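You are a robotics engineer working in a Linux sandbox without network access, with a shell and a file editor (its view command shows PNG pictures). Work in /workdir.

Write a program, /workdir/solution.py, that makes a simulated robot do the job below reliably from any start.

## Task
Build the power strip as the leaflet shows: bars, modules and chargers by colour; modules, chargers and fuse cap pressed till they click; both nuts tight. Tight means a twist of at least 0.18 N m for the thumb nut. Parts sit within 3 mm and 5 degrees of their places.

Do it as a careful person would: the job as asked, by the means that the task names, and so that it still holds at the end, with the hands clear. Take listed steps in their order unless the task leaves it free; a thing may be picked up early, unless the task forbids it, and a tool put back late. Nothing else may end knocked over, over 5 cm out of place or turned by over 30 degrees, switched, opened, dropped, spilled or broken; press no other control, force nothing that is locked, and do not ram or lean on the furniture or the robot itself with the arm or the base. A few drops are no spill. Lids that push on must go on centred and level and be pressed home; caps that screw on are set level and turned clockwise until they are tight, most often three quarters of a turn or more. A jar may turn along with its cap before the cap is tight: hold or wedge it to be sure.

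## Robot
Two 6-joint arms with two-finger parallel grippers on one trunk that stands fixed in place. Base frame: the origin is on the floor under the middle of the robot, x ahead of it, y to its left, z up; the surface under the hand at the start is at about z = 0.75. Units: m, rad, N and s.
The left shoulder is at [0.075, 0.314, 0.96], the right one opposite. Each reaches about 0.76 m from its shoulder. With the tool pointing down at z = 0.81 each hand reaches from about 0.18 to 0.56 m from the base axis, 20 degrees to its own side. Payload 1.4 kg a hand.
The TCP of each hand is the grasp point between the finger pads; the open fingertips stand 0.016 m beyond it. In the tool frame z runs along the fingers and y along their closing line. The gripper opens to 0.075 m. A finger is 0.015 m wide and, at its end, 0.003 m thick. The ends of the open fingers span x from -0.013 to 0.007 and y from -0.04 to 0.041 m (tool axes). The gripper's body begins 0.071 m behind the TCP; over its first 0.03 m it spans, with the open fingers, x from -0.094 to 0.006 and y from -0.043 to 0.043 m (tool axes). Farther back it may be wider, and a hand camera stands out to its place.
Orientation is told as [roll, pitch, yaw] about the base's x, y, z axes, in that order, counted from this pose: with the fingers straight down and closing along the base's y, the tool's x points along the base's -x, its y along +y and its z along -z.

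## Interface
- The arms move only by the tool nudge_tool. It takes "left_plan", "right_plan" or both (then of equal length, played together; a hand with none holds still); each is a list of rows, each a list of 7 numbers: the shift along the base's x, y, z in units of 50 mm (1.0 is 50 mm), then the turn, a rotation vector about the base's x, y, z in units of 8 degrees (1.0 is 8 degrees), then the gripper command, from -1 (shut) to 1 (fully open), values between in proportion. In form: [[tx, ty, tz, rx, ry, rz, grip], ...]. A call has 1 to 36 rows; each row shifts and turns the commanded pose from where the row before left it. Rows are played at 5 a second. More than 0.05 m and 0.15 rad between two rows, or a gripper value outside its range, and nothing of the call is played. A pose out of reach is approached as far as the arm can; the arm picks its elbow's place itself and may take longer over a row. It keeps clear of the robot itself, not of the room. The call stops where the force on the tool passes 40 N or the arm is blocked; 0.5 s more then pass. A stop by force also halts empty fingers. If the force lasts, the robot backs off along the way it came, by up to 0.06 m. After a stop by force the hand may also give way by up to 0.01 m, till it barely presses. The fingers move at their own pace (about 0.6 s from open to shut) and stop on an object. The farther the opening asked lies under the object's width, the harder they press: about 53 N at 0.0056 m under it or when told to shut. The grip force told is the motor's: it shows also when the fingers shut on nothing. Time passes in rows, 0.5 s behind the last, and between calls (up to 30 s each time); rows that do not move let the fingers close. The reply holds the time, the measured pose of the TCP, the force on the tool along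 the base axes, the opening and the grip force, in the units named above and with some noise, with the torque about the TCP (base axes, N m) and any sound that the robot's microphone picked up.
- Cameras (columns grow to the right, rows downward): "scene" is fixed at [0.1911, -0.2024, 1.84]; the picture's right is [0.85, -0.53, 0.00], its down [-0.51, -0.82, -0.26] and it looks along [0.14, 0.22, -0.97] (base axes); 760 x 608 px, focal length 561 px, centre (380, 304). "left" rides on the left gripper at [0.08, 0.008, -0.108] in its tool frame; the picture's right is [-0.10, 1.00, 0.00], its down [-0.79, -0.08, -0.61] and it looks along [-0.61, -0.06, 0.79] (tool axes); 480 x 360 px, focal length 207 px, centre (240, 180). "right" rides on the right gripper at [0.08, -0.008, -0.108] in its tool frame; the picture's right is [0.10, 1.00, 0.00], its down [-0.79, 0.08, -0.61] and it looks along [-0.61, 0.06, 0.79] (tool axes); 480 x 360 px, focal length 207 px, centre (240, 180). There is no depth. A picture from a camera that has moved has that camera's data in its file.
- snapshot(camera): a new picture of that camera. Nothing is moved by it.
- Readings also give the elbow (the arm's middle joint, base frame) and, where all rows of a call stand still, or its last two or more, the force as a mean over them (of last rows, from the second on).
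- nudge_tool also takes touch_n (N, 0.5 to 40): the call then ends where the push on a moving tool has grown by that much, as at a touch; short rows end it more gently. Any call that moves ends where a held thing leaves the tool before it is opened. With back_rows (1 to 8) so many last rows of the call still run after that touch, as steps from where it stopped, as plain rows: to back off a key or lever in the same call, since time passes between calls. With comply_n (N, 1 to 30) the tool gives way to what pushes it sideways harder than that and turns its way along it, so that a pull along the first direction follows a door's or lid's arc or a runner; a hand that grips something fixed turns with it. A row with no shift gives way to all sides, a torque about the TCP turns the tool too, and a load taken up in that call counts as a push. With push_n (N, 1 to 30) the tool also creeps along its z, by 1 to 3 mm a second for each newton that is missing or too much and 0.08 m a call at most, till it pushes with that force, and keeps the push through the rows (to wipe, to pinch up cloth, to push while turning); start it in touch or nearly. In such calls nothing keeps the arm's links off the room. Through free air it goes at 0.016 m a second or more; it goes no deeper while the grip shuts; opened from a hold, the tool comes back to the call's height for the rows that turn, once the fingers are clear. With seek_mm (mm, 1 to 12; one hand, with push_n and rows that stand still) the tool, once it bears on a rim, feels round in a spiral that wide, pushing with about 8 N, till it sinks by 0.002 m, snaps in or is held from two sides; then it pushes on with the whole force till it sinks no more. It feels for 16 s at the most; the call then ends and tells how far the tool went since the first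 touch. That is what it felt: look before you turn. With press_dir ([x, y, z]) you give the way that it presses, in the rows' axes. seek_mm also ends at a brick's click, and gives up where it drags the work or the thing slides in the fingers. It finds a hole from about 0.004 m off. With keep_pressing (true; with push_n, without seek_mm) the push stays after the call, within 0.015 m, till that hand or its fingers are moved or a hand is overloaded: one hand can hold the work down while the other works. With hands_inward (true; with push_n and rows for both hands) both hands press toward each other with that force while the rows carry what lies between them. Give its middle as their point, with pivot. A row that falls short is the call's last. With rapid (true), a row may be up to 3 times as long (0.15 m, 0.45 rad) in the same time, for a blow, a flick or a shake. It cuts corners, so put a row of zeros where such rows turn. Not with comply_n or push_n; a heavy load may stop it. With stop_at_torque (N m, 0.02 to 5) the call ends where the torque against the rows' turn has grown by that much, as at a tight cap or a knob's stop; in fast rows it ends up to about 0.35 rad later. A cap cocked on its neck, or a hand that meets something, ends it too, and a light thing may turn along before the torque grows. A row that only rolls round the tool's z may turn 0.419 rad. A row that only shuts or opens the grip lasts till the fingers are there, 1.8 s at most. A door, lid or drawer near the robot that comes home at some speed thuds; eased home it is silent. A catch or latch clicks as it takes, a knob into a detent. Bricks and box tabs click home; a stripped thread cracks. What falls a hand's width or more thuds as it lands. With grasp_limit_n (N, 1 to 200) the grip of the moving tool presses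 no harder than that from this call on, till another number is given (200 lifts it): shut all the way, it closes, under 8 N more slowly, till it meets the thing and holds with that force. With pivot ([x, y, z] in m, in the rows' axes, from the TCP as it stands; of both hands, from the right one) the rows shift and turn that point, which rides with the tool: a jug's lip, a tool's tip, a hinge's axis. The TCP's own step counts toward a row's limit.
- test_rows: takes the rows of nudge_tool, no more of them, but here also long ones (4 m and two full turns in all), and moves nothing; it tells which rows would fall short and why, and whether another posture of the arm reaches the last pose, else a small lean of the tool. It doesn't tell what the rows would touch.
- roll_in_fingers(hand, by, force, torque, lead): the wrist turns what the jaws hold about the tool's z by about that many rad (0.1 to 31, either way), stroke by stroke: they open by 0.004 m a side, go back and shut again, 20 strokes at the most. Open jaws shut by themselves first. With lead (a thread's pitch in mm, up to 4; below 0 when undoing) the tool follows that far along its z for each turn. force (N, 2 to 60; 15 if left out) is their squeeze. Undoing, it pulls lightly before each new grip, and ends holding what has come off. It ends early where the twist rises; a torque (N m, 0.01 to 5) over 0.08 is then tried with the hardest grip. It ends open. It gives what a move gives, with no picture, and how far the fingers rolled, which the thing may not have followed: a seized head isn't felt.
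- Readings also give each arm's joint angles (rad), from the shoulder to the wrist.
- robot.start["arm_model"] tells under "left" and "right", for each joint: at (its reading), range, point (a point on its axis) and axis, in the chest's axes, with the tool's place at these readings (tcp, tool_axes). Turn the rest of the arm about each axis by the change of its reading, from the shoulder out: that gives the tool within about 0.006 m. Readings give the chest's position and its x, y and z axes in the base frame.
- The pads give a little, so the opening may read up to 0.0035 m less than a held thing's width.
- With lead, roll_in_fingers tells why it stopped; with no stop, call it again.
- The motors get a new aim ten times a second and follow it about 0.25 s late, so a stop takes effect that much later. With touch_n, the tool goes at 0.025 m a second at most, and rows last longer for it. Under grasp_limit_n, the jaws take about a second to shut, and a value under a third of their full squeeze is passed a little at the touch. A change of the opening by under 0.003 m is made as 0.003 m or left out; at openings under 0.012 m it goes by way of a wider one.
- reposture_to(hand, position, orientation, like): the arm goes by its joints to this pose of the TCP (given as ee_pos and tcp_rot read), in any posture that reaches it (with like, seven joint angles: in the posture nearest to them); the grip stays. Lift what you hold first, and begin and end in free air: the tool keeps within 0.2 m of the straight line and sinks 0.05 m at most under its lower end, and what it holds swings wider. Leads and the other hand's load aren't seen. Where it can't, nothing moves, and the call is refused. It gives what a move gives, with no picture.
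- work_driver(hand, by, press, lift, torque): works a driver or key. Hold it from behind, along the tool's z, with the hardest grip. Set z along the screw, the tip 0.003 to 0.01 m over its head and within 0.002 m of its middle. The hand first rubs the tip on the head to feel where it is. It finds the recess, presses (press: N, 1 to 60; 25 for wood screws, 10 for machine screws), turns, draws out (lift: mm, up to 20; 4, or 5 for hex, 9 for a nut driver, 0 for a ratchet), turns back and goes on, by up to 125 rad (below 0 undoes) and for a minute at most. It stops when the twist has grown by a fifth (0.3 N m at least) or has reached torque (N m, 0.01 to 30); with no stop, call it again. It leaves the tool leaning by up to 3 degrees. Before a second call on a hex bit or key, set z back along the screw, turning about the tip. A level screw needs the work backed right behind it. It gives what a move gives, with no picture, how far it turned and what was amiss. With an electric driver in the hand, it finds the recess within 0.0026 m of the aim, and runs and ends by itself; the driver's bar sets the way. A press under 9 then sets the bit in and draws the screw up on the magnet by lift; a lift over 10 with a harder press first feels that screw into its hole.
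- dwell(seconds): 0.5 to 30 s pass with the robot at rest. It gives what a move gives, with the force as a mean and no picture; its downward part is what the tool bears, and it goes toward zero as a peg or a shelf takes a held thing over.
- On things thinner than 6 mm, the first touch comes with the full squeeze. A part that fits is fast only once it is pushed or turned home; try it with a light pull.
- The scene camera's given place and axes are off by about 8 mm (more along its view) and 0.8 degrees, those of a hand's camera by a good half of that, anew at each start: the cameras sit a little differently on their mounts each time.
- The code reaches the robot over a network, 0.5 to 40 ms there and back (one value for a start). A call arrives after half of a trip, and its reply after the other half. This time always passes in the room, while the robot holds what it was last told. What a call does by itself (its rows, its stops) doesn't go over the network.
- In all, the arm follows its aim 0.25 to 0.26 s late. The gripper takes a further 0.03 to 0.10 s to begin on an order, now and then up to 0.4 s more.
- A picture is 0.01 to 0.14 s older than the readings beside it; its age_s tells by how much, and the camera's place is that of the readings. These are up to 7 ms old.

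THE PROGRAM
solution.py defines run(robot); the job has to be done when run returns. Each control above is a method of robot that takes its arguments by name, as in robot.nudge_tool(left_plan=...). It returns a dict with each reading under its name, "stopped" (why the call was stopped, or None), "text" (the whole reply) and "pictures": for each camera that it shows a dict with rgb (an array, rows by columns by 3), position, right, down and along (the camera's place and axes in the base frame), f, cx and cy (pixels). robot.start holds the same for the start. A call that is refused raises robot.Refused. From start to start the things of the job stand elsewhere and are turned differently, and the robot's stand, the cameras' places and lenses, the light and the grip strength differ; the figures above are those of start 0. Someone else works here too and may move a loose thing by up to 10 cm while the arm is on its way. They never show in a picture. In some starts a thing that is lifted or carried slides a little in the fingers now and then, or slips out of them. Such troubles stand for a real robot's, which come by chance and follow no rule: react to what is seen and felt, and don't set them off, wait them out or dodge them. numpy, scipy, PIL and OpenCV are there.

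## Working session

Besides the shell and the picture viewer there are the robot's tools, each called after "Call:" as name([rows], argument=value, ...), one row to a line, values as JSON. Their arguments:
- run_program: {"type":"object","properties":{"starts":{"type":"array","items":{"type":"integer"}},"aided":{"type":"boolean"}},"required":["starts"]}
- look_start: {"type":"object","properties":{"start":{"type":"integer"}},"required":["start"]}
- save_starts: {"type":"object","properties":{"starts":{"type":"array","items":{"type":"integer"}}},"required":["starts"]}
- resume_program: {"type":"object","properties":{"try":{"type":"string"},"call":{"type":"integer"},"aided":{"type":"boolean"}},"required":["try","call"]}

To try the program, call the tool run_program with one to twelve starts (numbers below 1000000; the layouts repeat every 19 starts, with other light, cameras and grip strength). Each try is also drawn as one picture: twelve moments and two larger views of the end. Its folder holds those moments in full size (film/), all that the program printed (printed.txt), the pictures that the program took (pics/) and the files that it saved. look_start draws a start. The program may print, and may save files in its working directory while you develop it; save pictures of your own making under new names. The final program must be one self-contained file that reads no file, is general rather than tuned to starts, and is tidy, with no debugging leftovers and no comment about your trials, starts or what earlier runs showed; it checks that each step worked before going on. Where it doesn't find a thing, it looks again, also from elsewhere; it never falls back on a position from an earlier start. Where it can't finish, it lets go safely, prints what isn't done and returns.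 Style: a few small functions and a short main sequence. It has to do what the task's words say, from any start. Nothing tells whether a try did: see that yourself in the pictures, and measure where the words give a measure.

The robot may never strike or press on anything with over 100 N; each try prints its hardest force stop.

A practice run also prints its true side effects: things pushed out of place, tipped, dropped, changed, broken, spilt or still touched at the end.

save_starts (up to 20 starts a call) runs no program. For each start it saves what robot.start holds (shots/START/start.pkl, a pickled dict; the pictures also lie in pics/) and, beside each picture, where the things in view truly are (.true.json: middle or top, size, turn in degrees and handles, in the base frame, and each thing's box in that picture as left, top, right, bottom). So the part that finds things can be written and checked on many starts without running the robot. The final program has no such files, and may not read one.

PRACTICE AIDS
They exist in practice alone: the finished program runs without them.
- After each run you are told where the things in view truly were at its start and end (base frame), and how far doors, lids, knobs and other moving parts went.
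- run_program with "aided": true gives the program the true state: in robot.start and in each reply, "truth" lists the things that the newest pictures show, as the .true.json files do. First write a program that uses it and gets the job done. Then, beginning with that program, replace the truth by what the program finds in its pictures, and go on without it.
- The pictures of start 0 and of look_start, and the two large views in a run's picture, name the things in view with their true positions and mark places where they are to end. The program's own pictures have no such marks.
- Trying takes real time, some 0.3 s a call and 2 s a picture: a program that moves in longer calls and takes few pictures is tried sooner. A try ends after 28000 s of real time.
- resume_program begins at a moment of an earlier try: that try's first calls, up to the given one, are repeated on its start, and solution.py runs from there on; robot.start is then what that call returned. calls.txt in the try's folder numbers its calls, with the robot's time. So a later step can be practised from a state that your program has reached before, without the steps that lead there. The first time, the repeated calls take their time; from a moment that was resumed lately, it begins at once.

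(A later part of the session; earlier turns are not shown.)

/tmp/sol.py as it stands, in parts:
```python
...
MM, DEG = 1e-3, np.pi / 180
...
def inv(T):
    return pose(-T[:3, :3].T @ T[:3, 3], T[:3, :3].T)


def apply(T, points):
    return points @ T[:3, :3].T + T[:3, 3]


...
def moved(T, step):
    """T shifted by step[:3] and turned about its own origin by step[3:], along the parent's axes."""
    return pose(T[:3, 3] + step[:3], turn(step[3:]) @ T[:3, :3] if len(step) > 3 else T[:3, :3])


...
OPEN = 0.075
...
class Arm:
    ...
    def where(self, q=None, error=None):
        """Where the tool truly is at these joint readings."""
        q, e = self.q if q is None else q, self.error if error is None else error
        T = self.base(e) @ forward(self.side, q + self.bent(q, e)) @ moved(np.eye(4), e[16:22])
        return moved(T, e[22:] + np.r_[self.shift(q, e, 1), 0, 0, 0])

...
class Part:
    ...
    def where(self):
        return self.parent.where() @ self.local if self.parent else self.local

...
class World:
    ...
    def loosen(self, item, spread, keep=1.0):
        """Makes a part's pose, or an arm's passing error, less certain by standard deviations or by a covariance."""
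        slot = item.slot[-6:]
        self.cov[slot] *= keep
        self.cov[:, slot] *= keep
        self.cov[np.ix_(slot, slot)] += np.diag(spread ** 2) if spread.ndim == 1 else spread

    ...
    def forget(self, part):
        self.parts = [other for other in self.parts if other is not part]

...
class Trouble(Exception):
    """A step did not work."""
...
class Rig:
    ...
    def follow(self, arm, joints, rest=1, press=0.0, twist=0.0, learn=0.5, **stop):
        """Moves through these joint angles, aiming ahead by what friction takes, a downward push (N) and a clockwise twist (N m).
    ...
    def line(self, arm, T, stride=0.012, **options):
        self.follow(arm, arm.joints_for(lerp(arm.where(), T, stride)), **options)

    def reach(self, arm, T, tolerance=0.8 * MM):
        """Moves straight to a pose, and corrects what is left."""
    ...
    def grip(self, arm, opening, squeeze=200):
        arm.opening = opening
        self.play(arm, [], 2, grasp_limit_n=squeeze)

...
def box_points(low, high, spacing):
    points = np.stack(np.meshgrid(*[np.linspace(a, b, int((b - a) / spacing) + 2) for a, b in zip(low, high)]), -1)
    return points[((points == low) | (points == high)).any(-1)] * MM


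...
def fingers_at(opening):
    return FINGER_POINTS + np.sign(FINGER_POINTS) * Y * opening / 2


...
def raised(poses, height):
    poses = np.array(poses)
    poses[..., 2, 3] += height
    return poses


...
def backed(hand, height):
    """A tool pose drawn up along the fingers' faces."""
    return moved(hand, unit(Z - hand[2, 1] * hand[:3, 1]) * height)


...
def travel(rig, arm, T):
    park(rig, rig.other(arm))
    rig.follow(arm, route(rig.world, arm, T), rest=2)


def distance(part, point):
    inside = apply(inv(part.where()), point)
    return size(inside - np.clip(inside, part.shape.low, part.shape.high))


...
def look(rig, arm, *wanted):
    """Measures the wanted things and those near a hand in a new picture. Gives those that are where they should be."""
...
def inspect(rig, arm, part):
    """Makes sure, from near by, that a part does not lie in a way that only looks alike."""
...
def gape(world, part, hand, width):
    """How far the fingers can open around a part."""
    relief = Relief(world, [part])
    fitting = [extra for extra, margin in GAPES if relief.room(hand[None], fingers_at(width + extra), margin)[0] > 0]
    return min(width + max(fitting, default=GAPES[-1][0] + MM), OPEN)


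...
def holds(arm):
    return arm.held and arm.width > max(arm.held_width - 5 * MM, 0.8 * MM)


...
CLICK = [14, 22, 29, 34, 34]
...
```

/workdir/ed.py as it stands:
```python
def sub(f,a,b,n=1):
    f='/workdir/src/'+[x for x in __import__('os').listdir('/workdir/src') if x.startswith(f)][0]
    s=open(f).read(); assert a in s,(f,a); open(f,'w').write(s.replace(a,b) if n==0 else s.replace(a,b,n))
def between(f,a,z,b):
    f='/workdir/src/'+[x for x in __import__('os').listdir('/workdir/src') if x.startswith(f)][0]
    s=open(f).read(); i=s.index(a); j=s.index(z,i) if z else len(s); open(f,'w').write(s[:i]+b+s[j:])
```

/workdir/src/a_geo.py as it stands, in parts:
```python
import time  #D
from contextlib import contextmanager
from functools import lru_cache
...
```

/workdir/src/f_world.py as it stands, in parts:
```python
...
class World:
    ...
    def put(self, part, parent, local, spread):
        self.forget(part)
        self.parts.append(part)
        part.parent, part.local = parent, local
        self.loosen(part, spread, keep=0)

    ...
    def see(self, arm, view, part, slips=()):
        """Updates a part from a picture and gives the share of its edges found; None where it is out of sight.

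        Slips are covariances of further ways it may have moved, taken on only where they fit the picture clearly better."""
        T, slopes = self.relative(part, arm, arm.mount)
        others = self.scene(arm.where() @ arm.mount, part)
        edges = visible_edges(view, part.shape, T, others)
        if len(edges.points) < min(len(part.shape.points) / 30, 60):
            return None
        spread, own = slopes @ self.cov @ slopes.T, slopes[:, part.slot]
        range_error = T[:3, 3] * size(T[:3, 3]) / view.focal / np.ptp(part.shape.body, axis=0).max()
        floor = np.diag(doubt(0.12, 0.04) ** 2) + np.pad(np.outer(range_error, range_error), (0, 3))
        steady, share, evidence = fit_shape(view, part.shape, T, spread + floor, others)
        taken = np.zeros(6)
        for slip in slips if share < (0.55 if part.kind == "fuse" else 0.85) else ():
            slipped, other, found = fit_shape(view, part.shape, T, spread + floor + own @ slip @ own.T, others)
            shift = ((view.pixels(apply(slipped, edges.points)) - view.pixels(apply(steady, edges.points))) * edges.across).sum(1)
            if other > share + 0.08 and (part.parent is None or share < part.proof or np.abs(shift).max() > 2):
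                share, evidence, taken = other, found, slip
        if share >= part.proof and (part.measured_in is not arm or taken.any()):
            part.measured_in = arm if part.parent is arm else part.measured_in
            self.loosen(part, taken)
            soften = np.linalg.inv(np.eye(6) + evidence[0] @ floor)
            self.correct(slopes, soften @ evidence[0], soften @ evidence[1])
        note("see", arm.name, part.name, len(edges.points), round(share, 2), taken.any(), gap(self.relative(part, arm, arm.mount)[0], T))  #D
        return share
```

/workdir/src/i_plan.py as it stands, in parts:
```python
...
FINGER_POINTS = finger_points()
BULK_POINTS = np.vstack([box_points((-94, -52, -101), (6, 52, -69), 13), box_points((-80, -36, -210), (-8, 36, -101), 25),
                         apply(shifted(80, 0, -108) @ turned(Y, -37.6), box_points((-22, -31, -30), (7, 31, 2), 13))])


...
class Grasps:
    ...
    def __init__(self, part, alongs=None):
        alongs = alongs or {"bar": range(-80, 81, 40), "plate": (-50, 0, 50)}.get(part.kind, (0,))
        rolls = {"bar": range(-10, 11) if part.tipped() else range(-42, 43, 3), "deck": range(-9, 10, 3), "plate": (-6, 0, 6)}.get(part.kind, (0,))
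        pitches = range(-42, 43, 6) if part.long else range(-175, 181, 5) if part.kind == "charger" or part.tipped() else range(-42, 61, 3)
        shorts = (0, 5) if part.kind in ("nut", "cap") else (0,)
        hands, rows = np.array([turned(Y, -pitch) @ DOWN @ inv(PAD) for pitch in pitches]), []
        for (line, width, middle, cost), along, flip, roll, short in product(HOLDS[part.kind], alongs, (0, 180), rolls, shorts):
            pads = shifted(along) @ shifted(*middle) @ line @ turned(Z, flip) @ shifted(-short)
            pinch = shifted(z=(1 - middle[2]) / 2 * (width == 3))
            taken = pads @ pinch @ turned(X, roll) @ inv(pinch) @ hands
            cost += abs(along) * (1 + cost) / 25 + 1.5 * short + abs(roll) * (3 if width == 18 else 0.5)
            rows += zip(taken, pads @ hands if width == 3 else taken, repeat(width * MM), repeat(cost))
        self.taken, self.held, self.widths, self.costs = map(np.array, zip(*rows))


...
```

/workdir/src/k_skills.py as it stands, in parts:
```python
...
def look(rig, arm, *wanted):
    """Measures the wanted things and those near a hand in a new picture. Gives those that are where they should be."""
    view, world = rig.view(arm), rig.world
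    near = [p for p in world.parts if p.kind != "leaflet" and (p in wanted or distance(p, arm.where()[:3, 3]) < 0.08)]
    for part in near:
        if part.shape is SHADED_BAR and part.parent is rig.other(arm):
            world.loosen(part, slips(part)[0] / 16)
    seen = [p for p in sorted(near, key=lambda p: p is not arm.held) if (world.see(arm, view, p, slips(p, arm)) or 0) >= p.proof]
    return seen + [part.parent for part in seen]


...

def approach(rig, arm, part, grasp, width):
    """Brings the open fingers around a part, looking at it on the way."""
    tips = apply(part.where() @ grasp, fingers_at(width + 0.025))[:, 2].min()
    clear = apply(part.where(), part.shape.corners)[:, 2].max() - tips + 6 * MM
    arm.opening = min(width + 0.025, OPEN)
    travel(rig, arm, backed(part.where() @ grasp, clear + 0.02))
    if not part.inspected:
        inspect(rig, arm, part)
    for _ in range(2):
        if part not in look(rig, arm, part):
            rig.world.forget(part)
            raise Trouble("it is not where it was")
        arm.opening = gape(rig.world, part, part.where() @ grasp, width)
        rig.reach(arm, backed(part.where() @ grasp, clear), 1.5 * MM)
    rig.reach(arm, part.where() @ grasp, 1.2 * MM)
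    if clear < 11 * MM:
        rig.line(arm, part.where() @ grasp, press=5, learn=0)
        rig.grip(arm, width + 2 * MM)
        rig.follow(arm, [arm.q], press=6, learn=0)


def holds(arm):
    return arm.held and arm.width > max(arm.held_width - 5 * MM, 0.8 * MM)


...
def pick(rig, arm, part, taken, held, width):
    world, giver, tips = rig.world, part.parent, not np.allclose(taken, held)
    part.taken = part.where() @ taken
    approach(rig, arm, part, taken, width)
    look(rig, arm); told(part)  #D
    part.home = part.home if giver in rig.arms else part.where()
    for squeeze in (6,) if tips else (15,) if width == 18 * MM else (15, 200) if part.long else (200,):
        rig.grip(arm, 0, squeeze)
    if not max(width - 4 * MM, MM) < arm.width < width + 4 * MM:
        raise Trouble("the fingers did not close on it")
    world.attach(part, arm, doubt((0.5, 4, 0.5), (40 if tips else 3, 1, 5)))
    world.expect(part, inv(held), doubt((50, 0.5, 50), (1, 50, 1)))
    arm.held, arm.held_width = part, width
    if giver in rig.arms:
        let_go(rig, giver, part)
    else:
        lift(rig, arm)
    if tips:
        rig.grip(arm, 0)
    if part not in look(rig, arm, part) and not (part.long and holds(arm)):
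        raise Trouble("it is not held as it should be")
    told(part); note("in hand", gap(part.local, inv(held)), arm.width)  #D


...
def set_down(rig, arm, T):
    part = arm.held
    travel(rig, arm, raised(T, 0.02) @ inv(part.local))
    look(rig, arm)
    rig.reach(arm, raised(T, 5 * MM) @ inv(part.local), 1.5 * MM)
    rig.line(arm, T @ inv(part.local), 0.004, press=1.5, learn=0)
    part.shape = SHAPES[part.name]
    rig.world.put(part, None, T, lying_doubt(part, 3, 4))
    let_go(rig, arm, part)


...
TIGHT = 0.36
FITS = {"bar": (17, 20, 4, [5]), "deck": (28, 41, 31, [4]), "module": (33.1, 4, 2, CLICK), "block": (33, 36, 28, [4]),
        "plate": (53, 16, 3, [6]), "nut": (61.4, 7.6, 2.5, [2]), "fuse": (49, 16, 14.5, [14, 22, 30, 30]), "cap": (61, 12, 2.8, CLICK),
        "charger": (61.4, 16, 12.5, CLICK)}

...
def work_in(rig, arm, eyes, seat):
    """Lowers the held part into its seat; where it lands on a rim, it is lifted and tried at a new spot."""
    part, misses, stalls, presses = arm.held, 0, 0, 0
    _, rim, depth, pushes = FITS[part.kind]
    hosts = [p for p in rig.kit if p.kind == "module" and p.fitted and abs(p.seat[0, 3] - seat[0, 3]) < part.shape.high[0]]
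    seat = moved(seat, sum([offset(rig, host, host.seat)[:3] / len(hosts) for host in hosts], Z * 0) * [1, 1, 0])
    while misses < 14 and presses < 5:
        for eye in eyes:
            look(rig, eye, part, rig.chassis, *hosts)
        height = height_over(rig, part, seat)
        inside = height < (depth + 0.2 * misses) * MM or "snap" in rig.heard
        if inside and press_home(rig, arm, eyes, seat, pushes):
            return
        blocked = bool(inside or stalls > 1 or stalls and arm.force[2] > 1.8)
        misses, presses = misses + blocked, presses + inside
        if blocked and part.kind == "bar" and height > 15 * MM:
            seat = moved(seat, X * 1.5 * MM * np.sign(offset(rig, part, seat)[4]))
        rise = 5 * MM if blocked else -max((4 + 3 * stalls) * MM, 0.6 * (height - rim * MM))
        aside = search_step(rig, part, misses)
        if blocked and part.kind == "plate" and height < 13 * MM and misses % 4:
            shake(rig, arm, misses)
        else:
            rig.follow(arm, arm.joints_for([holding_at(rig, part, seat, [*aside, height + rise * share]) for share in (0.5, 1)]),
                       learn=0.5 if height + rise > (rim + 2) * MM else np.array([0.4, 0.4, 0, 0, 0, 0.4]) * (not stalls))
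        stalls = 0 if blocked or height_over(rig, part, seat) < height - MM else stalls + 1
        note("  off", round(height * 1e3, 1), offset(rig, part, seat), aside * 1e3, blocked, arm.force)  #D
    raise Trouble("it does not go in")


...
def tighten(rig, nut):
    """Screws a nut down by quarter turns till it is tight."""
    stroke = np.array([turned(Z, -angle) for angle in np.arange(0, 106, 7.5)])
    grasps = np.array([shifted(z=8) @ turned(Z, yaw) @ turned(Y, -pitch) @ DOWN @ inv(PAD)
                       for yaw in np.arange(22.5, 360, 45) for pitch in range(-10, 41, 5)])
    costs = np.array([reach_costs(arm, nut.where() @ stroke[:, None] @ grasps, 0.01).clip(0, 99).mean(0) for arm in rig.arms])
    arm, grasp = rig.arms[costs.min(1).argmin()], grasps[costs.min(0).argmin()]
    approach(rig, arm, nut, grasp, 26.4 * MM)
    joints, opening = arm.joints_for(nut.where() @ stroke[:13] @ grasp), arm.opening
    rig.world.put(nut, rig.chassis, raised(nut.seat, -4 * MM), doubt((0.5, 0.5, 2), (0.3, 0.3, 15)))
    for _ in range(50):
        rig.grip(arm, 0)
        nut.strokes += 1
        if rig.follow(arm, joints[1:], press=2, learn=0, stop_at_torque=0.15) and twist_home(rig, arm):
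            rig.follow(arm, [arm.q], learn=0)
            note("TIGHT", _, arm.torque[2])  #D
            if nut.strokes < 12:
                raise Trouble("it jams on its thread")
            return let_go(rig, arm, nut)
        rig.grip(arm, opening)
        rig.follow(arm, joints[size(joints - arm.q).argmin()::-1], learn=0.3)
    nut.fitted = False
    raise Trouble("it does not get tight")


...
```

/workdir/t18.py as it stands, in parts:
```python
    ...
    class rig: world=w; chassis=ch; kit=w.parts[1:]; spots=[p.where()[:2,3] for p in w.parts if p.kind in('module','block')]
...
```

```bash
cd /workdir && cat src/d_view.py src/h_find.py
```

```text
# ---------------------------------------------------------------- pictures

OPPONENT = np.array([[0.33, 0.33, 0.33], [0.7, -0.7, 0], [0.4, 0.4, -0.8]], np.float32)


class View:
    """One picture, in brightness and two colour channels, scaled so that the table is white."""

    def __init__(self, picture, arm=None, postures=None):
        self.arm, self.postures, self.free = arm, postures, None
        self.focal, self.centre = picture["f"], np.array([picture["cx"], picture["cy"]]) - 0.5
        rgb = np.asarray(picture["rgb"], np.float32)
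        self.extent = np.array(rgb.shape[1::-1])
        few = rgb[::4, ::4].reshape(-1, 3)
        grey = few[np.ptp(few, axis=1) <= 0.3 * few.max(1) + 5]
        low, high = np.percentile(grey.sum(1), [70, 92])
        white = grey[(grey.sum(1) >= low) & (grey.sum(1) <= high)].mean(0)
        self.image = rgb / np.maximum(white, 40) @ OPPONENT.T

    def pixels(self, points):
        return self.centre + self.focal * points[..., :2] / np.maximum(points[..., 2:], 1e-3)

    def rays(self, pixels):
        return np.c_[(pixels - self.centre) / self.focal, np.ones(len(pixels))]

    def inside(self, pixels, margin=3):
        return ((pixels >= margin) & (pixels <= self.extent - 1 - margin)).all(-1)

    @lru_cache(8)
    def slopes(self, blur):
        smooth = cv2.GaussianBlur(self.image, (0, 0), blur)
        return [cv2.Scharr(smooth, -1, k, 1 - k, scale=np.hypot(blur, 1.1) * 2.5 / 32) for k in (1, 0)]

    def change(self, pixels, across, blur):
        """Change of colour over an edge at these pixels (samples x places x 2), along each sample's normal."""
        pixels = np.ascontiguousarray(pixels, np.float32)
        return sum(cv2.remap(slope, pixels, None, cv2.INTER_LINEAR) * across[:, k, None, None].astype(np.float32)
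                   for k, slope in enumerate(self.slopes(blur)))


def first_hit(view, scene, pixels):
    """Depth and colour that the scene, a list of (shape, pose in the camera's frame), shows at the pixels."""
    depth, colour = np.full(len(pixels), 9.0), np.ones((len(pixels), 3))
    for shape, T in scene:
        corners = apply(T, shape.corners)
        box = view.pixels(corners)
        near = np.flatnonzero(((pixels >= box.min(0)) & (pixels <= box.max(0))).all(1))
        if len(near) and corners[:, 2].max() > 0:
            hit, solid = shape.cast(T, view.rays(pixels[near]))
            closer = hit < depth[near]
            depth[near[closer]], colour[near[closer]] = hit[closer], shape.colours[solid[closer]]
    return depth, colour


def visible_edges(view, shape, T, others=(), most=500):
    """The edge points of a shape at T that nothing hides from the view."""
    points, faces = apply(T, shape.points), shape.faces @ T[:3, :3].T
    facing = np.einsum("nfk,nk->nf", faces, points) < 0
    rim, outward = facing[:, 0] != facing[:, 1], unit(faces.sum(1))
    sharp = (faces[:, 0] * faces[:, 1]).sum(1) < 0.8
    keep = np.flatnonzero((rim | (sharp & facing.all(1))) & (points[:, 2] > 0.02) & view.inside(view.pixels(points)))
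    keep = keep[np.argsort(np.random.default_rng(0).random(len(keep)) * points[keep, 2] ** 2)[:3 * most]]
    points, outward, radius = points[keep], outward[keep], shape.radius[keep] * sharp[keep, None]
    side = unit(np.cross(points, shape.tangents[keep] @ T[:3, :3].T))
    side *= np.where((side * outward).sum(1) < 0, -1, 1)[:, None]
    across = unit(side[:, :2])
    probes = view.pixels(points) + np.array([-1.3, -0.25, 0.25, 1.3])[:, None, None] * across
    depth, colour = first_hit(view, [(shape, T), *others], probes.reshape(-1, 2))
    depth, colour = depth.reshape(4, -1) - points[:, 2], colour.reshape(4, -1, 3)
    slack = np.where(sharp[keep], 1.5, 6) * points[:, 2] / view.focal
    contrast = (colour[2] + colour[3] - colour[0] - colour[1]) / 2 @ OPPONENT.T
    bend = np.abs(depth[0] - depth[1] - depth[2] + depth[3]) + np.abs(depth[1] - depth[2] - (depth[0] - depth[3]) / 5.2)
    own = (colour[1] == shape.colours[shape.owner[keep]]).all(1)
    good = own & (depth[1:3].min(0) > -slack) & (depth.min(0) > -6 * slack) & ((size(contrast) > 0.05) | (bend > 0.4 * slack))
    contrast[(colour[1:3] == COLOURS["chrome"]).all(2).any(0)] = 0
    contrast[(colour[1:3] == COLOURS["brass"]).all(2).any(0), 0] = 0
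    points += radius * (np.where(rim[keep, None], side, outward) - 1.41 * outward)
    good = np.flatnonzero(good)[:most]
    return Edges(view, apply(inv(T), points[good]), across[good], contrast[good], keep[good])


class Edges:
    """Edge points of one thing, their normals in a view, and the change of colour expected over each."""

    def __init__(self, view, points, across, contrast, index=None):
        self.view, self.points, self.across, self.plain, self.index = view, points, across, size(contrast) < 0.16, index
        self.gain = np.ones(contrast.shape, np.float32)
        self.gain[:, 0] = np.where(size(contrast[:, 1:]) > 0.14, np.minimum(2 * np.abs(contrast[:, 0]), 0.5), 1)
        self.contrast = np.float32(contrast * self.gain)
        self.weight = np.where(self.plain, 0.4, 1.0)

    def strength(self, pixels, blur):
        """How like its expected edge each point's surroundings are at these pixels; 1 is a clear edge."""
        change = self.view.change(pixels, self.across, blur) * self.gain[:, None]
        along = np.einsum("nkc,nc->nk", change, unit(self.contrast))
        astray = np.sqrt(np.maximum(np.einsum("nkc,nkc->nk", change, change) - along ** 2, 0))
        coloured = (along - 0.6 * astray) / (0.03 + 0.25 * size(self.contrast)[:, None])
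        return np.where(self.plain[:, None], np.abs(change[..., 0]) / 0.09, np.maximum(coloured, 0))

    def scores(self, poses, blur):
        """Share of the edges that the picture bears out, for each of many poses."""
        points = np.einsum("kij,nj->nki", poses[:, :3, :3], self.points, optimize=True) + poses[:, :3, 3]
        return self.weight @ np.tanh(0.6 * self.strength(self.view.pixels(points), blur)) / max(self.weight.sum(), 1e-9)

    def offsets(self, T, reach):
        """Pixels from each point to the nearest fitting edge, its weight, and how a step of T changes them."""
        points = apply(T, self.points)
        steps = np.arange(-reach - 0.5, reach + 0.6, 0.5)
        s = self.strength(self.view.pixels(points)[:, None] + steps[:, None] * self.across[:, None], 0.7)
        peak = (s[:, 1:-1] >= s[:, :-2]) & (s[:, 1:-1] > s[:, 2:]) & (s[:, 1:-1] > 0.45)
        merit = peak * np.tanh(0.6 * s[:, 1:-1]) * np.exp(-0.8 * (steps[1:-1] / reach) ** 2)
        row, best = np.arange(len(s)), merit.argmax(1) + 1
        before, top, after = s[row, best - 1], s[row, best], s[row, best + 1]
        offset = steps[best] + 0.25 * np.clip((after - before) / np.maximum(2 * top - before - after, 1e-6), -1, 1)
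        pull = np.c_[self.across, -(self.across * points[:, :2]).sum(1) / points[:, 2]] * self.view.focal / points[:, 2:]
        slope = np.c_[pull, np.cross(points - T[:3, 3], pull)]
        return offset, self.weight * (merit.max(1) > 0) * np.minimum(top, 1), slope


def best_guess(view, shape, T, spread, others):
    """The best-fitting of many poses drawn around T with this covariance, narrowed down round by round."""
    random, root = np.random.default_rng(1), np.linalg.cholesky(spread + 1e-14 * np.eye(6))
    mean, shrunk, best = np.zeros(6), np.eye(6), T
    for _ in range(7):
        edges = visible_edges(view, shape, best, others, 160)
        if len(edges.points) < 10:
            break
        draws = mean + np.vstack([np.zeros(6), random.normal(size=(700, 6))]) @ shrunk.T
        poses = many_moved(T, draws @ root.T)
        scatter = np.median([size(view.pixels(poses[:, :3, :3] @ p + poses[:, :3, 3]).std(0)) for p in edges.points[:9]])
        scores = edges.scores(poses, float(np.clip(np.round(scatter / 3), 1, 4))) - 0.002 * size(draws) ** 2
        order = np.argsort(-scores)[:30]
        mean, best = draws[order[0]], poses[order[0]]
        if scatter < 2.5:
            break
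        shrunk = np.linalg.cholesky(np.cov(draws[order].T) + 0.05 * shrunk @ shrunk.T)
    return best


def colour_votes(view, shape, T, others):
    """For pixels that should show a shape: the brightness expected there, and whether the colour is like its own."""
    inner = shape.body.min(0) + np.ptp(shape.body, axis=0) * np.random.default_rng(3).uniform(0.15, 0.85, (200, 3))
    pixels = view.pixels(apply(T, inner))
    pixels = pixels[view.inside(pixels)].round()
    depth, solid = shape.cast(T, view.rays(pixels))
    shown = (depth < first_hit(view, others, pixels)[0]) & shape.matt[solid]
    seen, wanted = view.image[tuple(pixels[shown].astype(int).T[::-1])], shape.colours[solid[shown]] @ OPPONENT.T
    tint, hue = seen[:, 1:] / (seen[:, :1] + 0.05), wanted[:, 1:] / (wanted[:, :1] + 0.05)
    nearest = hue * np.clip((tint * hue).sum(1) / (size(hue) ** 2 + 1e-6), 0.35, 1.8)[:, None]
    light = seen[:, 0] / wanted[:, 0]
    return np.c_[wanted[:, 0], (size(tint - nearest) < 0.13 + 0.12 * size(nearest)) & (light > 0.25) & (light < 2.2)]


def colour_fit(votes):
    """From 0.3 to 1: how well the worst of a shape's main colours is borne out."""
    groups = [votes[votes[:, 0] == light, 1] for light in np.unique(votes[:, 0])]
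    return min([1.0] + [0.3 + 1.2 * group.mean() for group in groups if len(group) > max(15, len(votes) / 4)])


def weigh(lines, weight, slope, offset):
    """Least-squares sums for edge points, where each straight line may show a quarter of a pixel off as a whole."""
    rows, members = np.c_[slope, offset], (np.unique(lines)[:, None] == lines) * weight
    sums = members @ rows
    total = rows.T @ (rows * weight[:, None]) - sums.T @ (sums / (members.sum(1, keepdims=True) + 16))
    return total[:6, :6], total[:6, 6]


def fit_shape(view, shape, expected, spread, others):
    """Fits a shape to a view. Gives its pose, the share of edges found, and the evidence as (information, pull)."""
    T, prior = best_guess(view, shape, expected, spread, others), np.linalg.inv(spread + 1e-14 * np.eye(6))
    for reaches in ((3, 2.5), (2, 1.5, 1.5)):
        edges = visible_edges(view, shape, T, others)
        if len(edges.points) < 10:
            return T, 0.0, None
        for reach in reaches:
            offset, weight, slope = edges.offsets(T, reach)
            share = edges.weight @ ((weight > 0) & (np.abs(offset) < 0.9)) / edges.weight.sum()
            information, pull = weigh(shape.lines[edges.index], 4 * weight / (1 + (3 * offset / reach) ** 2), slope, offset)
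            pull += information @ gap(T, expected)
            T = moved(expected, np.linalg.solve(information + prior, pull))
    return T, share, (information, pull)


# ---------------------------------------------------------------- finding things

CELL, BLANK = 2.5 * MM, 0.9
GRID = np.stack(np.meshgrid(0.08 + np.arange(360) * CELL, np.arange(600) * CELL - 0.73, indexing="ij"), -1)


def camera_of(world, view):
    world.recall(view.postures)
    return view.arm.where() @ view.arm.mount


def uncovered(view, scene, margin):
    """A mask of the pixels that lie clear of the scene's shapes."""
    mask = np.ones(view.extent[::-1], np.uint8)
    for shape, T in scene:
        points = apply(T, shape.points)
        pixels = np.int32(view.pixels(points).round())
        for index in np.unique(shape.owner[points[:, 2] > 0.02]):
            cv2.fillConvexPoly(mask, cv2.convexHull(pixels[(shape.owner == index) & (points[:, 2] > 0.02)]), 0)
    return cv2.erode(mask, np.ones((2 * margin + 1,) * 2))


def clarity(world, view, points):
    """Pixels of a grid of points in a view, and how well it shows them."""
    camera = camera_of(world, view)
    if view.free is None:
        free = uncovered(view, [(shape, inv(view.arm.mount) @ T) for shape, T in view.arm.hand()], 8)
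        free[int(0.8 * len(free)):] = 0
        view.free = np.minimum(cv2.distanceTransform(np.pad(free, 1), cv2.DIST_L2, 3)[1:-1, 1:-1] / 20, 1) ** 2
    local = apply(np.float32(inv(camera)), np.float32(points))
    pixels = np.float32(view.pixels(local))
    shown = cv2.remap(view.free, pixels, None, cv2.INTER_LINEAR) * (local[..., 2] > 0.03)
    return pixels, np.float32(shown * np.maximum((camera[2, 3] - points[..., 2]) * 0.25 / (local ** 2).sum(-1), 0) ** 3)


def features(image):
    """Brightness, tint and the strength of sharp edges."""
    slope = np.hypot(*[cv2.Sobel(image[..., 0], -1, k, 1 - k) for k in (0, 1)]) / 4
    return np.dstack([0.6 * (image[..., 0] - BLANK), image[..., 1:] / (image[..., :1] + 0.15), 0.25 * np.tanh(np.maximum(slope - 0.015, 0) * 14)])


def overview(world, views, height, masks=None):
    """The views' features laid onto a level plane; nil where none shows it, and where the masks cover it."""
    points = np.dstack([GRID, np.full(GRID.shape[:2], height)])
    total, weights = 0, 1e-3
    for view in views:
        pixels, weight = clarity(world, view, points)
        open_weight = weight * (cv2.remap(masks[view], pixels, None, cv2.INTER_NEAREST) if masks else 1)
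        total = total + features(cv2.remap(view.image, pixels, None, cv2.INTER_LINEAR)) * open_weight[..., None]
        weights = weights + (0.9 * open_weight + 0.1 * weight)[..., None]
    return total / weights


def stamp(shape, rest, height):
    """How a resting shape shows in an overview, with a rim of table, and a weight for each cell as last channel."""
    reach = int(size(apply(rest, shape.corners)[:, :2]).max() / CELL) + 8
    cells = np.stack(np.meshgrid(*[np.arange(-reach, reach + 0.1, 0.5) * CELL] * 2, indexing="ij"), -1)
    layers = []
    for slope in disc(0.9, 6):
        eye = pose([*slope, height + 1]) @ DOWN
        rays = apply(inv(eye), np.c_[cells.reshape(-1, 2), np.full(cells[..., 0].size, height)])
        hits = [shape.cast(inv(eye) @ rest, some) for some in np.array_split(rays, reach // 3)]
        depth, solid = [np.concatenate(column).reshape(cells.shape[:2]) for column in zip(*hits)]
        level = np.minimum(*[np.abs(depth - np.roll(depth, step, (0, 1))) for step in ENDS]) < 0.1 * MM
        colours = np.where(depth[..., None] < 9, shape.colours[solid] * (0.65 + 0.35 * level[..., None]), BLANK)
        layer = cv2.GaussianBlur(np.float32(np.dstack([colours @ OPPONENT.T, depth < 9])), (0, 0), 0.8)[::2, ::2]
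        layers.append(np.dstack([features(layer[..., :3]), layer[..., 3]]))
    image = np.mean(layers, 0)
    image[..., -1] += cv2.dilate(np.float32(image[..., -1] > 0.4), np.ones((9, 9))) * 0.4
    return image


def likely_poses(world, views, shape, rest, region=True, masks=None):
    """The poses at which the views look most like the resting shape, each after its score."""
    levels = apply(rest, shape.body)[:, 2]
    height = levels.max() - (0.5 if np.ptp(shape.body, axis=0)[1] < 5 * MM else 0.1) * np.ptp(levels)
    image, pattern = overview(world, views, height, masks), stamp(shape, rest, height)
    if np.ptp(shape.colours[0]) > 0.2:
        image[..., ::3] *= 0.25
        pattern[..., ::3] *= 0.25
    middle = len(pattern) // 2
    symmetric = (np.abs(pattern - pattern[::-1, ::-1]).sum((0, 1)) < 0.2 * np.abs(pattern).sum((0, 1)) + 1).all()
    best, best_yaw = np.zeros((2, *image.shape[:2]), np.float32)
    spectra = fft.rfft2(np.roll([*cv2.split(image), (image ** 2).sum(2)], middle, (1, 2)))
    for yaw in np.arange(0, 180 if symmetric else 360, np.clip(300 / middle - 2.5, 2, 15)):
        spin = cv2.getRotationMatrix2D((middle, middle), yaw, 1)
        *wanted, weight = [cv2.warpAffine(channel, spin, channel.shape) for channel in cv2.split(pattern)]
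        weight /= weight.sum()
        tint = (wanted * weight).sum((1, 2), keepdims=True)
        means = fft.irfft2(spectra * fft.rfft2(weight, best.shape).conj())
        match = fft.irfft2((spectra[:-1] * fft.rfft2((wanted - tint) * weight, best.shape).conj()).sum(0))
        scatter = means[-1] - (means[:-1] ** 2).sum(0) + (weight * (wanted - tint) ** 2).sum()
        score = 2 * match / (scatter + ((means[:-1] - tint) ** 2).sum(0)) * region
        best_yaw[score > best], best = yaw, np.maximum(best, score)
    peaks = np.argwhere((best > 0) & (best == cv2.dilate(best, np.ones((9, 9)))))
    peaks = peaks[np.argsort(-best[tuple(peaks.T)])[:20]]
    return [(best[i, j], pose([*GRID[i, j], 0]) @ turned(Z, best_yaw[i, j]) @ rest) for i, j in peaks]


def lying(shape, axes=np.eye(4), height=0.0):
    """The pose of a shape so turned that rests this many millimetres over the table."""
    return pose(Z * (TABLE + height * MM - apply(axes, shape.corners)[:, 2].min())) @ axes


def lying_doubt(part, mm, degrees, askew=1):
    return doubt((mm, mm, 0.4 + 0.4 * askew), (1.5 * askew, 0.4 * askew, degrees / 4) if part.long else (0.6 * askew, 0.6 * askew, degrees))


def usual_rests(part):
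    upright = np.eye(4)
    ways = {"chassis": [(upright, 2)], "deck": [(upright, 12)], "plate": [(upright, 12)], "fuse": [(upright, 3)],
            "bar": [(upright, 1.5), (turned(X, 90), 0)], "charger": [(upright, 4), (turned(Y, 90), 0)]}
    return [lying(part.shape, *way) for way in ways.get(part.kind, [(upright, 0)])]


def fallen_rests(part):
    """The further ways in which a part may come to lie once it has been moved."""
    flat, side, end = (np.eye(4), 0), (turned(X, 90), 0), (turned(Y, 90), 0)
    ways = {"bar": [(turned(X, 90), 8)], "deck": [flat], "plate": [flat], "charger": [side], "module": [side, end], "block": [side, end],
            "nut": [(turned(Y, 90) @ turned(Z, 22.5), 0)]}
    return [lying(part.shape, *way) for way in ways.get(part.kind, [end])]


def best_views(world, views, part):
    corners = apply(part.where(), part.shape.corners)
    return sorted(views, key=lambda view: -(clarity(world, view, corners[None])[1] ** 0.2).mean())


def agreement(world, views, part, count):
    """Fits a part to the views that show it best, and tells how well its edges and colours are borne out."""
    views, shares, votes = best_views(world, views, part)[:count + 2], [], [np.zeros((0, 2))]
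    for view in views:
        world.recall(view.postures)
        share = world.see(view.arm, view, part)
        shares += [] if share is None else [share]
        if len(shares) == count or (len(shares) >= 2 and max(shares) < 0.35):
            break
    for view in views if sum(shares) > 0.5 else []:
        camera = camera_of(world, view)
        votes.append(colour_votes(view, part.shape, inv(camera) @ part.where(), world.scene(camera, part)))
    return sum(shares) / max(len(shares), min(2, len(views))) * colour_fit(np.vstack(votes))


def overlaps(world, part, T):
    middle, margin = apply(T, part.shape.body.mean(0)), np.ptp(part.shape.body, axis=0).min() / 3
    inner = [(apply(inv(other.where()), middle), other.shape.body) for other in world.parts if other is not part]
    return any(((point > body.min(0) - margin) & (point < body.max(0) + margin)).all() for point, body in inner)


def settle_on(world, views, part, guesses, record=0.5):
    """Puts a part where the best of the guesses, each a pose and its doubt, leads; it counts as not found if none fits the views."""
    world.forget(part)
    before = best = world.saved()
    for T, spread in guesses:
        world.restore(before)
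        world.put(part, None, T, spread)
        share = agreement(world, views, part, 4) - 0.01 * (spread[4] / DEG - 0.6)
        note("guess", part.name, T[:3, 3] * 1e3, T[2, :3], share)  #D
        if share > record:
            record, best = share, world.saved()
    world.restore(best)
    return part in world.parts


def unknown(world, views, margin=1):
    return {view: uncovered(view, world.scene(camera_of(world, view)), margin) for view in views}


def guesses_in(world, views, part, rests, region, spread):
    """Guesses at where a part lies in one of these ways."""
    masks, poses = unknown(world, views), []
    for rest in rests:
        found = [guess for guess in likely_poses(world, views, part.shape, rest, region, masks) if not overlaps(world, part, guess[1])]
        poses += [T for score, T in found[:5] if score > found[0][0] - 0.15]
        note("discover", part.name, [round(float(g[0]), 2) for g in found[:5]])  #D
    return [(other, spread) for T in poses for other in lookalikes(part, T)]


def lookalikes(part, T):
    """A pose, and those that are easily mistaken for it."""
    if part.kind == "bar" and (T[2, 2] > 0.5 or T[2, 3] < TABLE + 3 * MM):
        return [pose([*T[:2, 3], 0]) @ turned(Z, heading(T[:3, 0])) @ rest for rest in usual_rests(part)]
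    yaws = (0,) if part.long else (0, 180) if T[2, 2] < 0.5 else (0, 90) if part.kind == "module" else (0,)
    middle = pose(apply(T, part.shape.body.mean(0)))
    return [middle @ turned(Z, yaw) @ inv(middle) @ T for yaw in yaws]


def find_leaflet(world, views, leaflet):
    """Adds the leaflet, which stands behind the work, as an obstacle."""
    foot, behind = SHAPES["leaflet foot"], GRID[..., 0] - max(part.where()[0, 3] for part in world.parts if part.long)
    for score, T in likely_poses(world, views, foot, lying(foot), (behind > 0.03) & (behind < 0.22), unknown(world, views, 4))[:1]:
        note("discover", "leaflet", [round(float(score), 2)])  #D
        world.put(leaflet, None, T @ turned(Z, 0 if T[0, 0] > 0 else 180) @ shifted(-4), doubt(1, 1))


def beside(chassis):
    """The cells where parts may lie: not far in front of the chassis, where the table ends."""
    return GRID[..., 0] > chassis.where()[0, 3] - 0.21
```

```bash
cd /workdir && diff -r src /tmp/src_036 && echo same; ./sm 036_start113; ./st 036_start113 'install blue bar' 40 '^see|shot|route|KEEP' 220
```

```text
same
== 113 L18 #125: broBA greBA <<green bar the fingers did not close on it>> <<green bar it is not where it was>> <<green bar no hand can bring it to its place>> <<green bar no hand can bring it to its place>> <<green bar no hand can bring it to its place>> <<green bar no hand can bring it to its place>>
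```

```bash
cd /workdir && ./st 036_start113 'install green bar' 40 '^see|shot|route|KEEP' 220
```

```text
===== install green bar
way green bar 23.815 [(0, 4270, 3)] 4 2
#97 175.5 r 14 at [260.7 -479.5 950. ] lag [-2.7 0.4 0.3] F [0.3 -0.2 -0.5] w 20.1
#98 179.2 l 15 at [668.5 265. 819.5] lag [3.4 1.9 6.5] F [1.2 0.1 -0.1] w 28.2 felt [-10.2 -2.7 -11.7 0.3 2.7 0.2]
#100 180.9 l 4 at [685. 266.8 803.7] lag [1.4 2.8 -2.5] F [-4. 0.5 0.7] w 12.2 felt [17.7 -5.8 18.7 0.2 -5.2 -0.4]
 miss [0.4 -1.4 8.8 0.1 -0.4 -0.1]
#101 182.0 l 2 at [683.3 268. 797.1] lag [1.9 2.3 -1.5] F [-4.8 -0.1 0.1] w 12.2 felt [23.1 -1.7 25.6 0.6 -6.9 -0.4]
 miss [-1.3 -0.2 2.1 -0.1 -0.1 -0.1]
#102 182.9 l 2 at [682.5 268.8 795.9] lag [2.3 2. -1.3] F [-0.8 0.1 -0.2] w 12.2
 miss [-2.1 0.6 1. 0.2 0.3 0.2]
#103 183.9 l 2 at [686.2 267.4 797.1] lag [1.7 1.5 -2. ] F [-1.6 -0.2 -0.2] w 12.2 felt [7.7 0.2 11.3 0.6 -2.4 0.2]
 miss [1.6 -0.8 2.2 -0.1 -0.2 -0.2]
#105 185.1 l 2 at [683.9 268.3 793.9] lag [2.2 2.2 1.7] F [-1.7 -0.2 0. ] w 8.5 felt [7.3 -0.6 6.9 0.8 -2. -0. ]
 miss [-1.1 -0. -0.7 -0. 0.3 -0.1]
#106 186.5 l 4 at [698.5 271.5 771.7] lag [0.7 1.6 -5. ] F [-2.6 0. 0.9] w 8.5 felt [8.9 -1.7 11.2 0.3 -2.8 -0. ]
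 miss [0.3 1.3 2.7 0. -0.3 0.1]
#107 187.4 l 2 at [698.7 271.1 771.3] lag [0.1 -0.2 -5.9] F [-1. 0. 0.1] w 8.5 felt [5. 0.4 10.3 0.5 -1.9 -0. ]
 miss [0.4 0.8 2.2 0. -0.3 0.1]
#108 188.4 l 2 at [699.9 270.7 771.2] lag [-1.4 -0.4 -6.9] F [-3.1 0.1 1.5] w 8.5 felt [10.6 0.2 10.8 0.3 -2.9 -0.1]
 miss [1.7 0.4 2.1 -0. -0.1 0. ]
#109 189.3 l 2 at [700.1 270.9 772. ] lag [-1. -0.5 -4. ] F [3.4 0.5 1.4] w 8.5 felt [-25.5 -3.3 -22.3 -0.1 6.6 0.2]
 miss [1.8 0.7 2.9 0. -0.4 0.1]
#110 190.3 l 2 at [699.7 270.5 770.8] lag [-5. -0.7 -11.9] F [-2. 1. 3.8] w 8.5 felt [-4.1 -6.1 -7.8 -0.5 0.7 -0.4]
 miss [1.4 0.3 1.8 -0.1 -0.6 0.1]
 TRUE green bar est [714. 189.2 759.3] 98.2 true {[0.723, 0.189, 0.751], 'yaw': -83.0, 'tilt': 90}
#112 191.7 l 2 {G: 6} at [698.9 270.6 769.6] lag [-4.3 -0.5 -10.7] F [-1.6 0.3 2. ] w 0.0
TROUBLE green bar the fingers did not close on it
#113 192.7 l 2 {G: 200} at [700.5 270.7 771.5] lag [-5.9 -0.3 -12.7] F [-2.5 0.1 0.6] w 6.1 felt [16.5 -0.8 21. 0.2 -4.5 0.1]
#114 194.2 l 5 at [675. 268.3 800.2] lag [3. -0.4 7. ] F [1.9 -0.1 -0.8] w 6.1 felt [-9.5 0.9 -9.8 0.1 2.7 0.6]
way green bar 24.9826 [(0, 3561, 3)] 4 2
#115 202.2 l 28 at [674. 263. 806.6] lag [1.5 3.2 -0.4] F [0.6 -0.2 0. ] w 27.9
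TROUBLE green bar it is not where it was
#117 206.4 l 16 at [515.3 244.6 919.4] lag [0.6 0.1 5.4] F [0.8 0.1 0. ] w 27.9
#119 208.7 l 8 at [562.6 388.6 935.6] lag [2.5 0.7 -0.2] F [-2.3 -0.4 -0.9] w 27.9 felt [13. 2.4 9.2 0.8 -3.9 0.1]
#121 212.3 l 14 at [452.9 79.2 945.4] lag [0.9 2.2 3.6] F [0.7 -0.6 0.2] w 27.9
#123 215.6 l 13 at [392.3 266.8 928.1] lag [1.1 0.6 1.5] F [1.2 -0.3 0.5] w 27.9 felt [-9.1 0.1 -2.2 0.3 2.5 0.3]
discover green bar [0.43, 0.25, 0.24, 0.24, 0.03]
discover green bar [0.77, 0.11, 0.1, 0.1, 0.1]
discover green bar [0.74, 0.11, 0.1, 0.1, 0.03]
guess green bar [715. 195. 760.5] [0. 0. 1.] 0.4344
```

```bash
cd /workdir && export OMP_NUM_THREADS=1 && cat > /tmp/fix1.py <<'EOF'
import sys; sys.path.insert(0,'/workdir')
from ed import *
sub('a_', "from contextlib import contextmanager", "from contextlib import contextmanager, suppress")
sub('f_', "        part.parent, part.local = parent, local\n        self.loosen(part, spread, keep=0)", "        part.parent, part.local, part.measured_in = parent, local, None\n        self.loosen(part, spread, keep=0)")
sub('f_', 'slips if share < (0.55 if part.kind == "fuse" else 0.85) else ()', 'slips if share < 0.85 else ()')
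sub('k_', '''    """Measures the wanted things and those near a hand in a new picture. Gives those that are where they should be."""
    view, world = rig.view(arm), rig.world
    near = [p for p in world.parts if p.kind != "leaflet" and (p in wanted or distance(p, arm.where()[:3, 3]) < 0.08)]
''', '''    """Measures the wanted things and those near a hand in a new picture. Gives those that are where they should be.

    The fuse is too slim to be told from the fingers that hold it."""
    view, world = rig.view(arm), rig.world
    near = [p for p in world.parts if p.kind != "leaflet" and not (p.kind == "fuse" and p is arm.held)
            and (p in wanted or distance(p, arm.where()[:3, 3]) < 0.08)]
''')
sub('k_', 'if part not in look(rig, arm, part) and not (part.long and holds(arm)):', 'if part not in look(rig, arm, part) and not ((part.long or part.kind == "fuse") and holds(arm)):')
sub('k_', "arm.width < width + 4 * MM:", "arm.width < width + (6 if tips else 4) * MM:")
between('k_', 'def approach(', 'def holds(', '''def scoop(rig, arm, hand, width):
    """Sets the fingertips on the table beside a flat part, and slides them outward off whatever lies in front of it."""
    rig.line(arm, hand, press=5, learn=0)
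    arm.opening = width + 2 * MM
    rig.line(arm, moved(hand, hand[:3, 1] * np.sign(hand[0, 1]) * 6 * MM), 0.002, press=2, learn=0)
    rig.follow(arm, [arm.q], press=6, learn=0)


def approach(rig, arm, part, grasp, width):
    """Brings the open fingers around a part, looking at it on the way. They narrow only as late as they have to."""
    tips = apply(part.where() @ grasp, fingers_at(width + 0.025))[:, 2].min()
    clear = apply(part.where(), part.shape.corners)[:, 2].max() - tips + 6 * MM
    arm.opening = min(width + 0.025, OPEN)
    travel(rig, arm, backed(part.where() @ grasp, clear + 0.02))
    if not part.inspected:
        inspect(rig, arm, part)
    for _ in range(2):
        if part not in look(rig, arm, part):
            rig.world.forget(part)
            raise Trouble("it is not where it was")
        hand = part.where() @ grasp
        arm.opening = gape(rig.world, part, backed(hand, 6 * MM), width)
        rig.reach(arm, backed(hand, clear), 1.5 * MM)
    tolerance, narrow = (2.5 if part.kind == "bar" else 1.2) * MM, gape(rig.world, part, hand, width)
    if narrow < arm.opening:
        rig.reach(arm, backed(hand, 6 * MM), tolerance)
        rig.grip(arm, narrow)
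    rig.reach(arm, hand, tolerance)
    if clear < 11 * MM:
        scoop(rig, arm, hand, width)


''')
sub('k_', '''    rig.reach(arm, raised(T, 5 * MM) @ inv(part.local), 1.5 * MM)
''', '''    with suppress(Trouble):
        rig.reach(arm, raised(T, 5 * MM) @ inv(part.local), 1.5 * MM)
''')
sub('k_', '"module": (33.1, 4, 2, CLICK)', '"module": (33.1, 4, 3, CLICK)')
sub('k_', '"nut": (61.4, 7.6, 2.5, [2])', '"nut": (63, 6, 3, [2])')
sub('k_', '"charger": (61.4, 16, 12.5, CLICK)', '"charger": (61.4, 16, 13, CLICK)')
sub('k_', 'raised(nut.seat, -4 * MM)', 'raised(nut.seat, -5.5 * MM)')
sub('k_', "    part, misses, stalls, presses = arm.held, 0, 0, 0\n", "    part, misses, stalls = arm.held, 0, 0\n")
sub('k_', "while misses < 14 and presses < 5:", "while misses < 14:")
sub('k_', "inside = height < (depth + 0.2 * misses) * MM or", "inside = height < depth * MM or")
sub('k_', "        misses, presses = misses + blocked, presses + inside\n", "        misses, depth = misses + blocked, height / MM - 1 if inside else depth + 0.3 * blocked\n")
sub('i_', 'range(-80, 81, 40)', 'range(-64, 65, 32)')
sub('i_', '''box_points((-80, -36, -210), (-8, 36, -101), 25),
''', '''box_points((-80, -36, -210), (-8, 36, -101), 25),
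                         box_points((-94, -43, -66), (-80, 43, -54), 15),
''')
EOF
python3 /tmp/fix1.py && cat t18.py && (time python3 t18.py > /tmp/t18_new.txt) 2>&1 | tail -3; cat /tmp/t18_new.txt | cut -c1-330
```

```text
# offline planner over stored worlds: t18.py [layouts] ; env K=regex of names to show always
from t11 import *
import glob,sys,os,re
WAY=[]
S.note=lambda *a:WAY.append(a)
def cw(*a):
    try: return cheapest_way(*a)
    except Trouble: return None
def desc(arm,h):
    q=arm.joints_for(h)/DEG
    return 'ln%d r%d e%d w%d'%(np.arccos(-h[2,2])/DEG,round(np.arcsin(h[2,1])/DEG),q[2],q[5])
def one(f):
    out=[]
    w,views,tr=pickle.load(open(f,'rb')); ch=w.parts[0]; out.append('L%d'%(int(f[-6:-4])%19))
    for p in w.parts: p.__dict__={**Part(p.name).__dict__,**p.__dict__}; p.shape=SHAPES[p.name]
    fh=[p for p in w.parts if p.name=='fuse holder']
    if fh and not [p for p in w.parts if p.name=='fuse']: w.put(w.add('fuse'),None,fh[0].where()@shifted(z=3),doubt(1,1))
    class rig: world=w; chassis=ch; kit=w.parts[1:]; spots=[p.where()[:2,3] for p in w.parts if p.kind in('module','block')]
    for part,Se in leaflet_steps(rig):
        name=part.name
        t=time.time(); G=Grasps(part); goals=[ch.where()@s for s in Se]
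        if re.search(os.environ.get('ONLY','.'),name):
          st=free_stops(rig,part)
          if part.kind=='bar' and part.tipped():
            T=part.where(); G=Grasps(part,[45*np.sign(T[1,0])]); goals=[pose([0.35,-0.06,0.87])@turned(Z,-50)@turned(Y,-45)@turned(Z,90*np.sign(T[1,0])-heading(T[:3,0]))@pose(axes=T[:3,:3])]
          WAY.clear(); way=cw(w,part,G,goals,st); cost=way and WAY[0][2]
          if way:
            pl=[part.where(),*goals,*st]; at=0; s=''
            for a,g,e in WAY[0][3]:
                arm=w.arms[a]; s+=' | %s w%d %s %s -> %s'%(arm.name[0],G.widths[g]*1e3,((G.held[g]@PAD)[:3,3]*1e3).round().astype(int).tolist(),desc(arm,pl[at]@(G.held if at else G.taken)[g]),desc(arm,pl[e]@G.held[g])); at=e
            if cost>8+6*len(WAY[0][3]) or (part.long and cost>7): out.append('  %s %.1f %s'%(name,cost,s))
          else: out.append('  NONE %s %s'%(name,part.where()[:3,3]*1e3))
        part.parent,part.local=ch,Se[0]
    return '\n'.join(out)
from multiprocessing import Pool
fs=[f for f in sorted(glob.glob('/tmp/w_*.pkl')) if len(sys.argv)==1 or str(int(f[-6:-4])%19) in sys.argv]
for o in Pool(2).imap(one,fs): print(o,flush=True)
real	1m38.117s
user	3m4.510s
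sys	0m2.544s
L5
  brown bar 20.2  | l w3 [64, 0, 3] ln39 r18 e43 w-77 -> ln35 r0 e50 w-51
  green bar 27.0  | l w3 [64, 0, 3] ln48 r27 e43 w-79 -> ln41 r0 e48 w-52
  blue bar 24.4  | l w3 [64, 0, 3] ln42 r9 e42 w-78 -> ln41 r0 e35 w-53
  deck 13.8  | r w5 [0, -10, 14] ln35 r0 e55 w0 -> ln35 r0 e90 w-18
  fuse cap 15.8  | l w20 [0, 0, 21] ln57 r0 e39 w6 -> ln56 r0 e108 w1
L6
L8
  green bar 7.2  | l w3 [0, 0, 3] ln24 r3 e44 w-68 -> ln23 r0 e62 w-41
L9
  brown bar 8.3  | l w3 [0, 0, 3] ln10 r-9 e44 w96 -> ln6 r0 e53 w-54
  green bar 13.9  | l w3 [0, 0, 3] ln21 r18 e43 w-80 -> ln12 r0 e53 w-57
  deck 11.1  | r w5 [0, 0, 14] ln23 r0 e43 w-11 -> ln24 r0 e62 w-35
L10
  green bar 17.1  | l w3 [0, 0, 3] ln24 r24 e41 w-90 -> ln0 r0 e61 w-58
  deck 14.4  | r w5 [0, -10, 14] ln35 r0 e61 w-17 -> ln36 r0 e45 w-38
L11
  brown bar 22.7  | l w3 [0, 0, 5] ln37 r30 e43 w-71 -> ln23 r0 e60 w-46
  green bar 12.7  | l w3 [0, 0, 3] ln26 r12 e40 w-65 -> ln23 r0 e51 w-47
  deck 8.6  | r w56 [0, 0, 2] ln8 r-9 e47 w84 -> ln9 r-9 e59 w50
L14
  green bar 11.9  | l w3 [0, 0, 3] ln27 r12 e45 w-75 -> ln24 r0 e61 w-42
L17
  thumb nut 42.4  | r w28 [0, 5, 15] ln56 r0 e28 w31 -> ln57 r0 e121 w-3
L18
  brown bar 14.4  | l w3 [0, 0, 3] ln33 r15 e42 w-77 -> ln29 r0 e47 w-52
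  green bar 24.9  | l w3 [64, 0, 3] ln35 r27 e43 w-81 -> ln23 r0 e47 w-59
  blue bar 13.2  | l w3 [64, 0, 3] ln30 r6 e45 w-85 -> ln29 r0 e44 w-61
  deck 13.3  | r w5 [0, 0, 14] ln35 r0 e45 w-10 -> ln35 r0 e73 w-25
  face plate 7.2  | r w58 [0, 0, 2] ln23 r0 e103 w-106 -> ln24 r0 e44 w-107
L2
  white charger 14.2  | r w33 [-4, 0, 28] ln45 r0 e121 w-3 -> ln45 r0 e115 w-114
```

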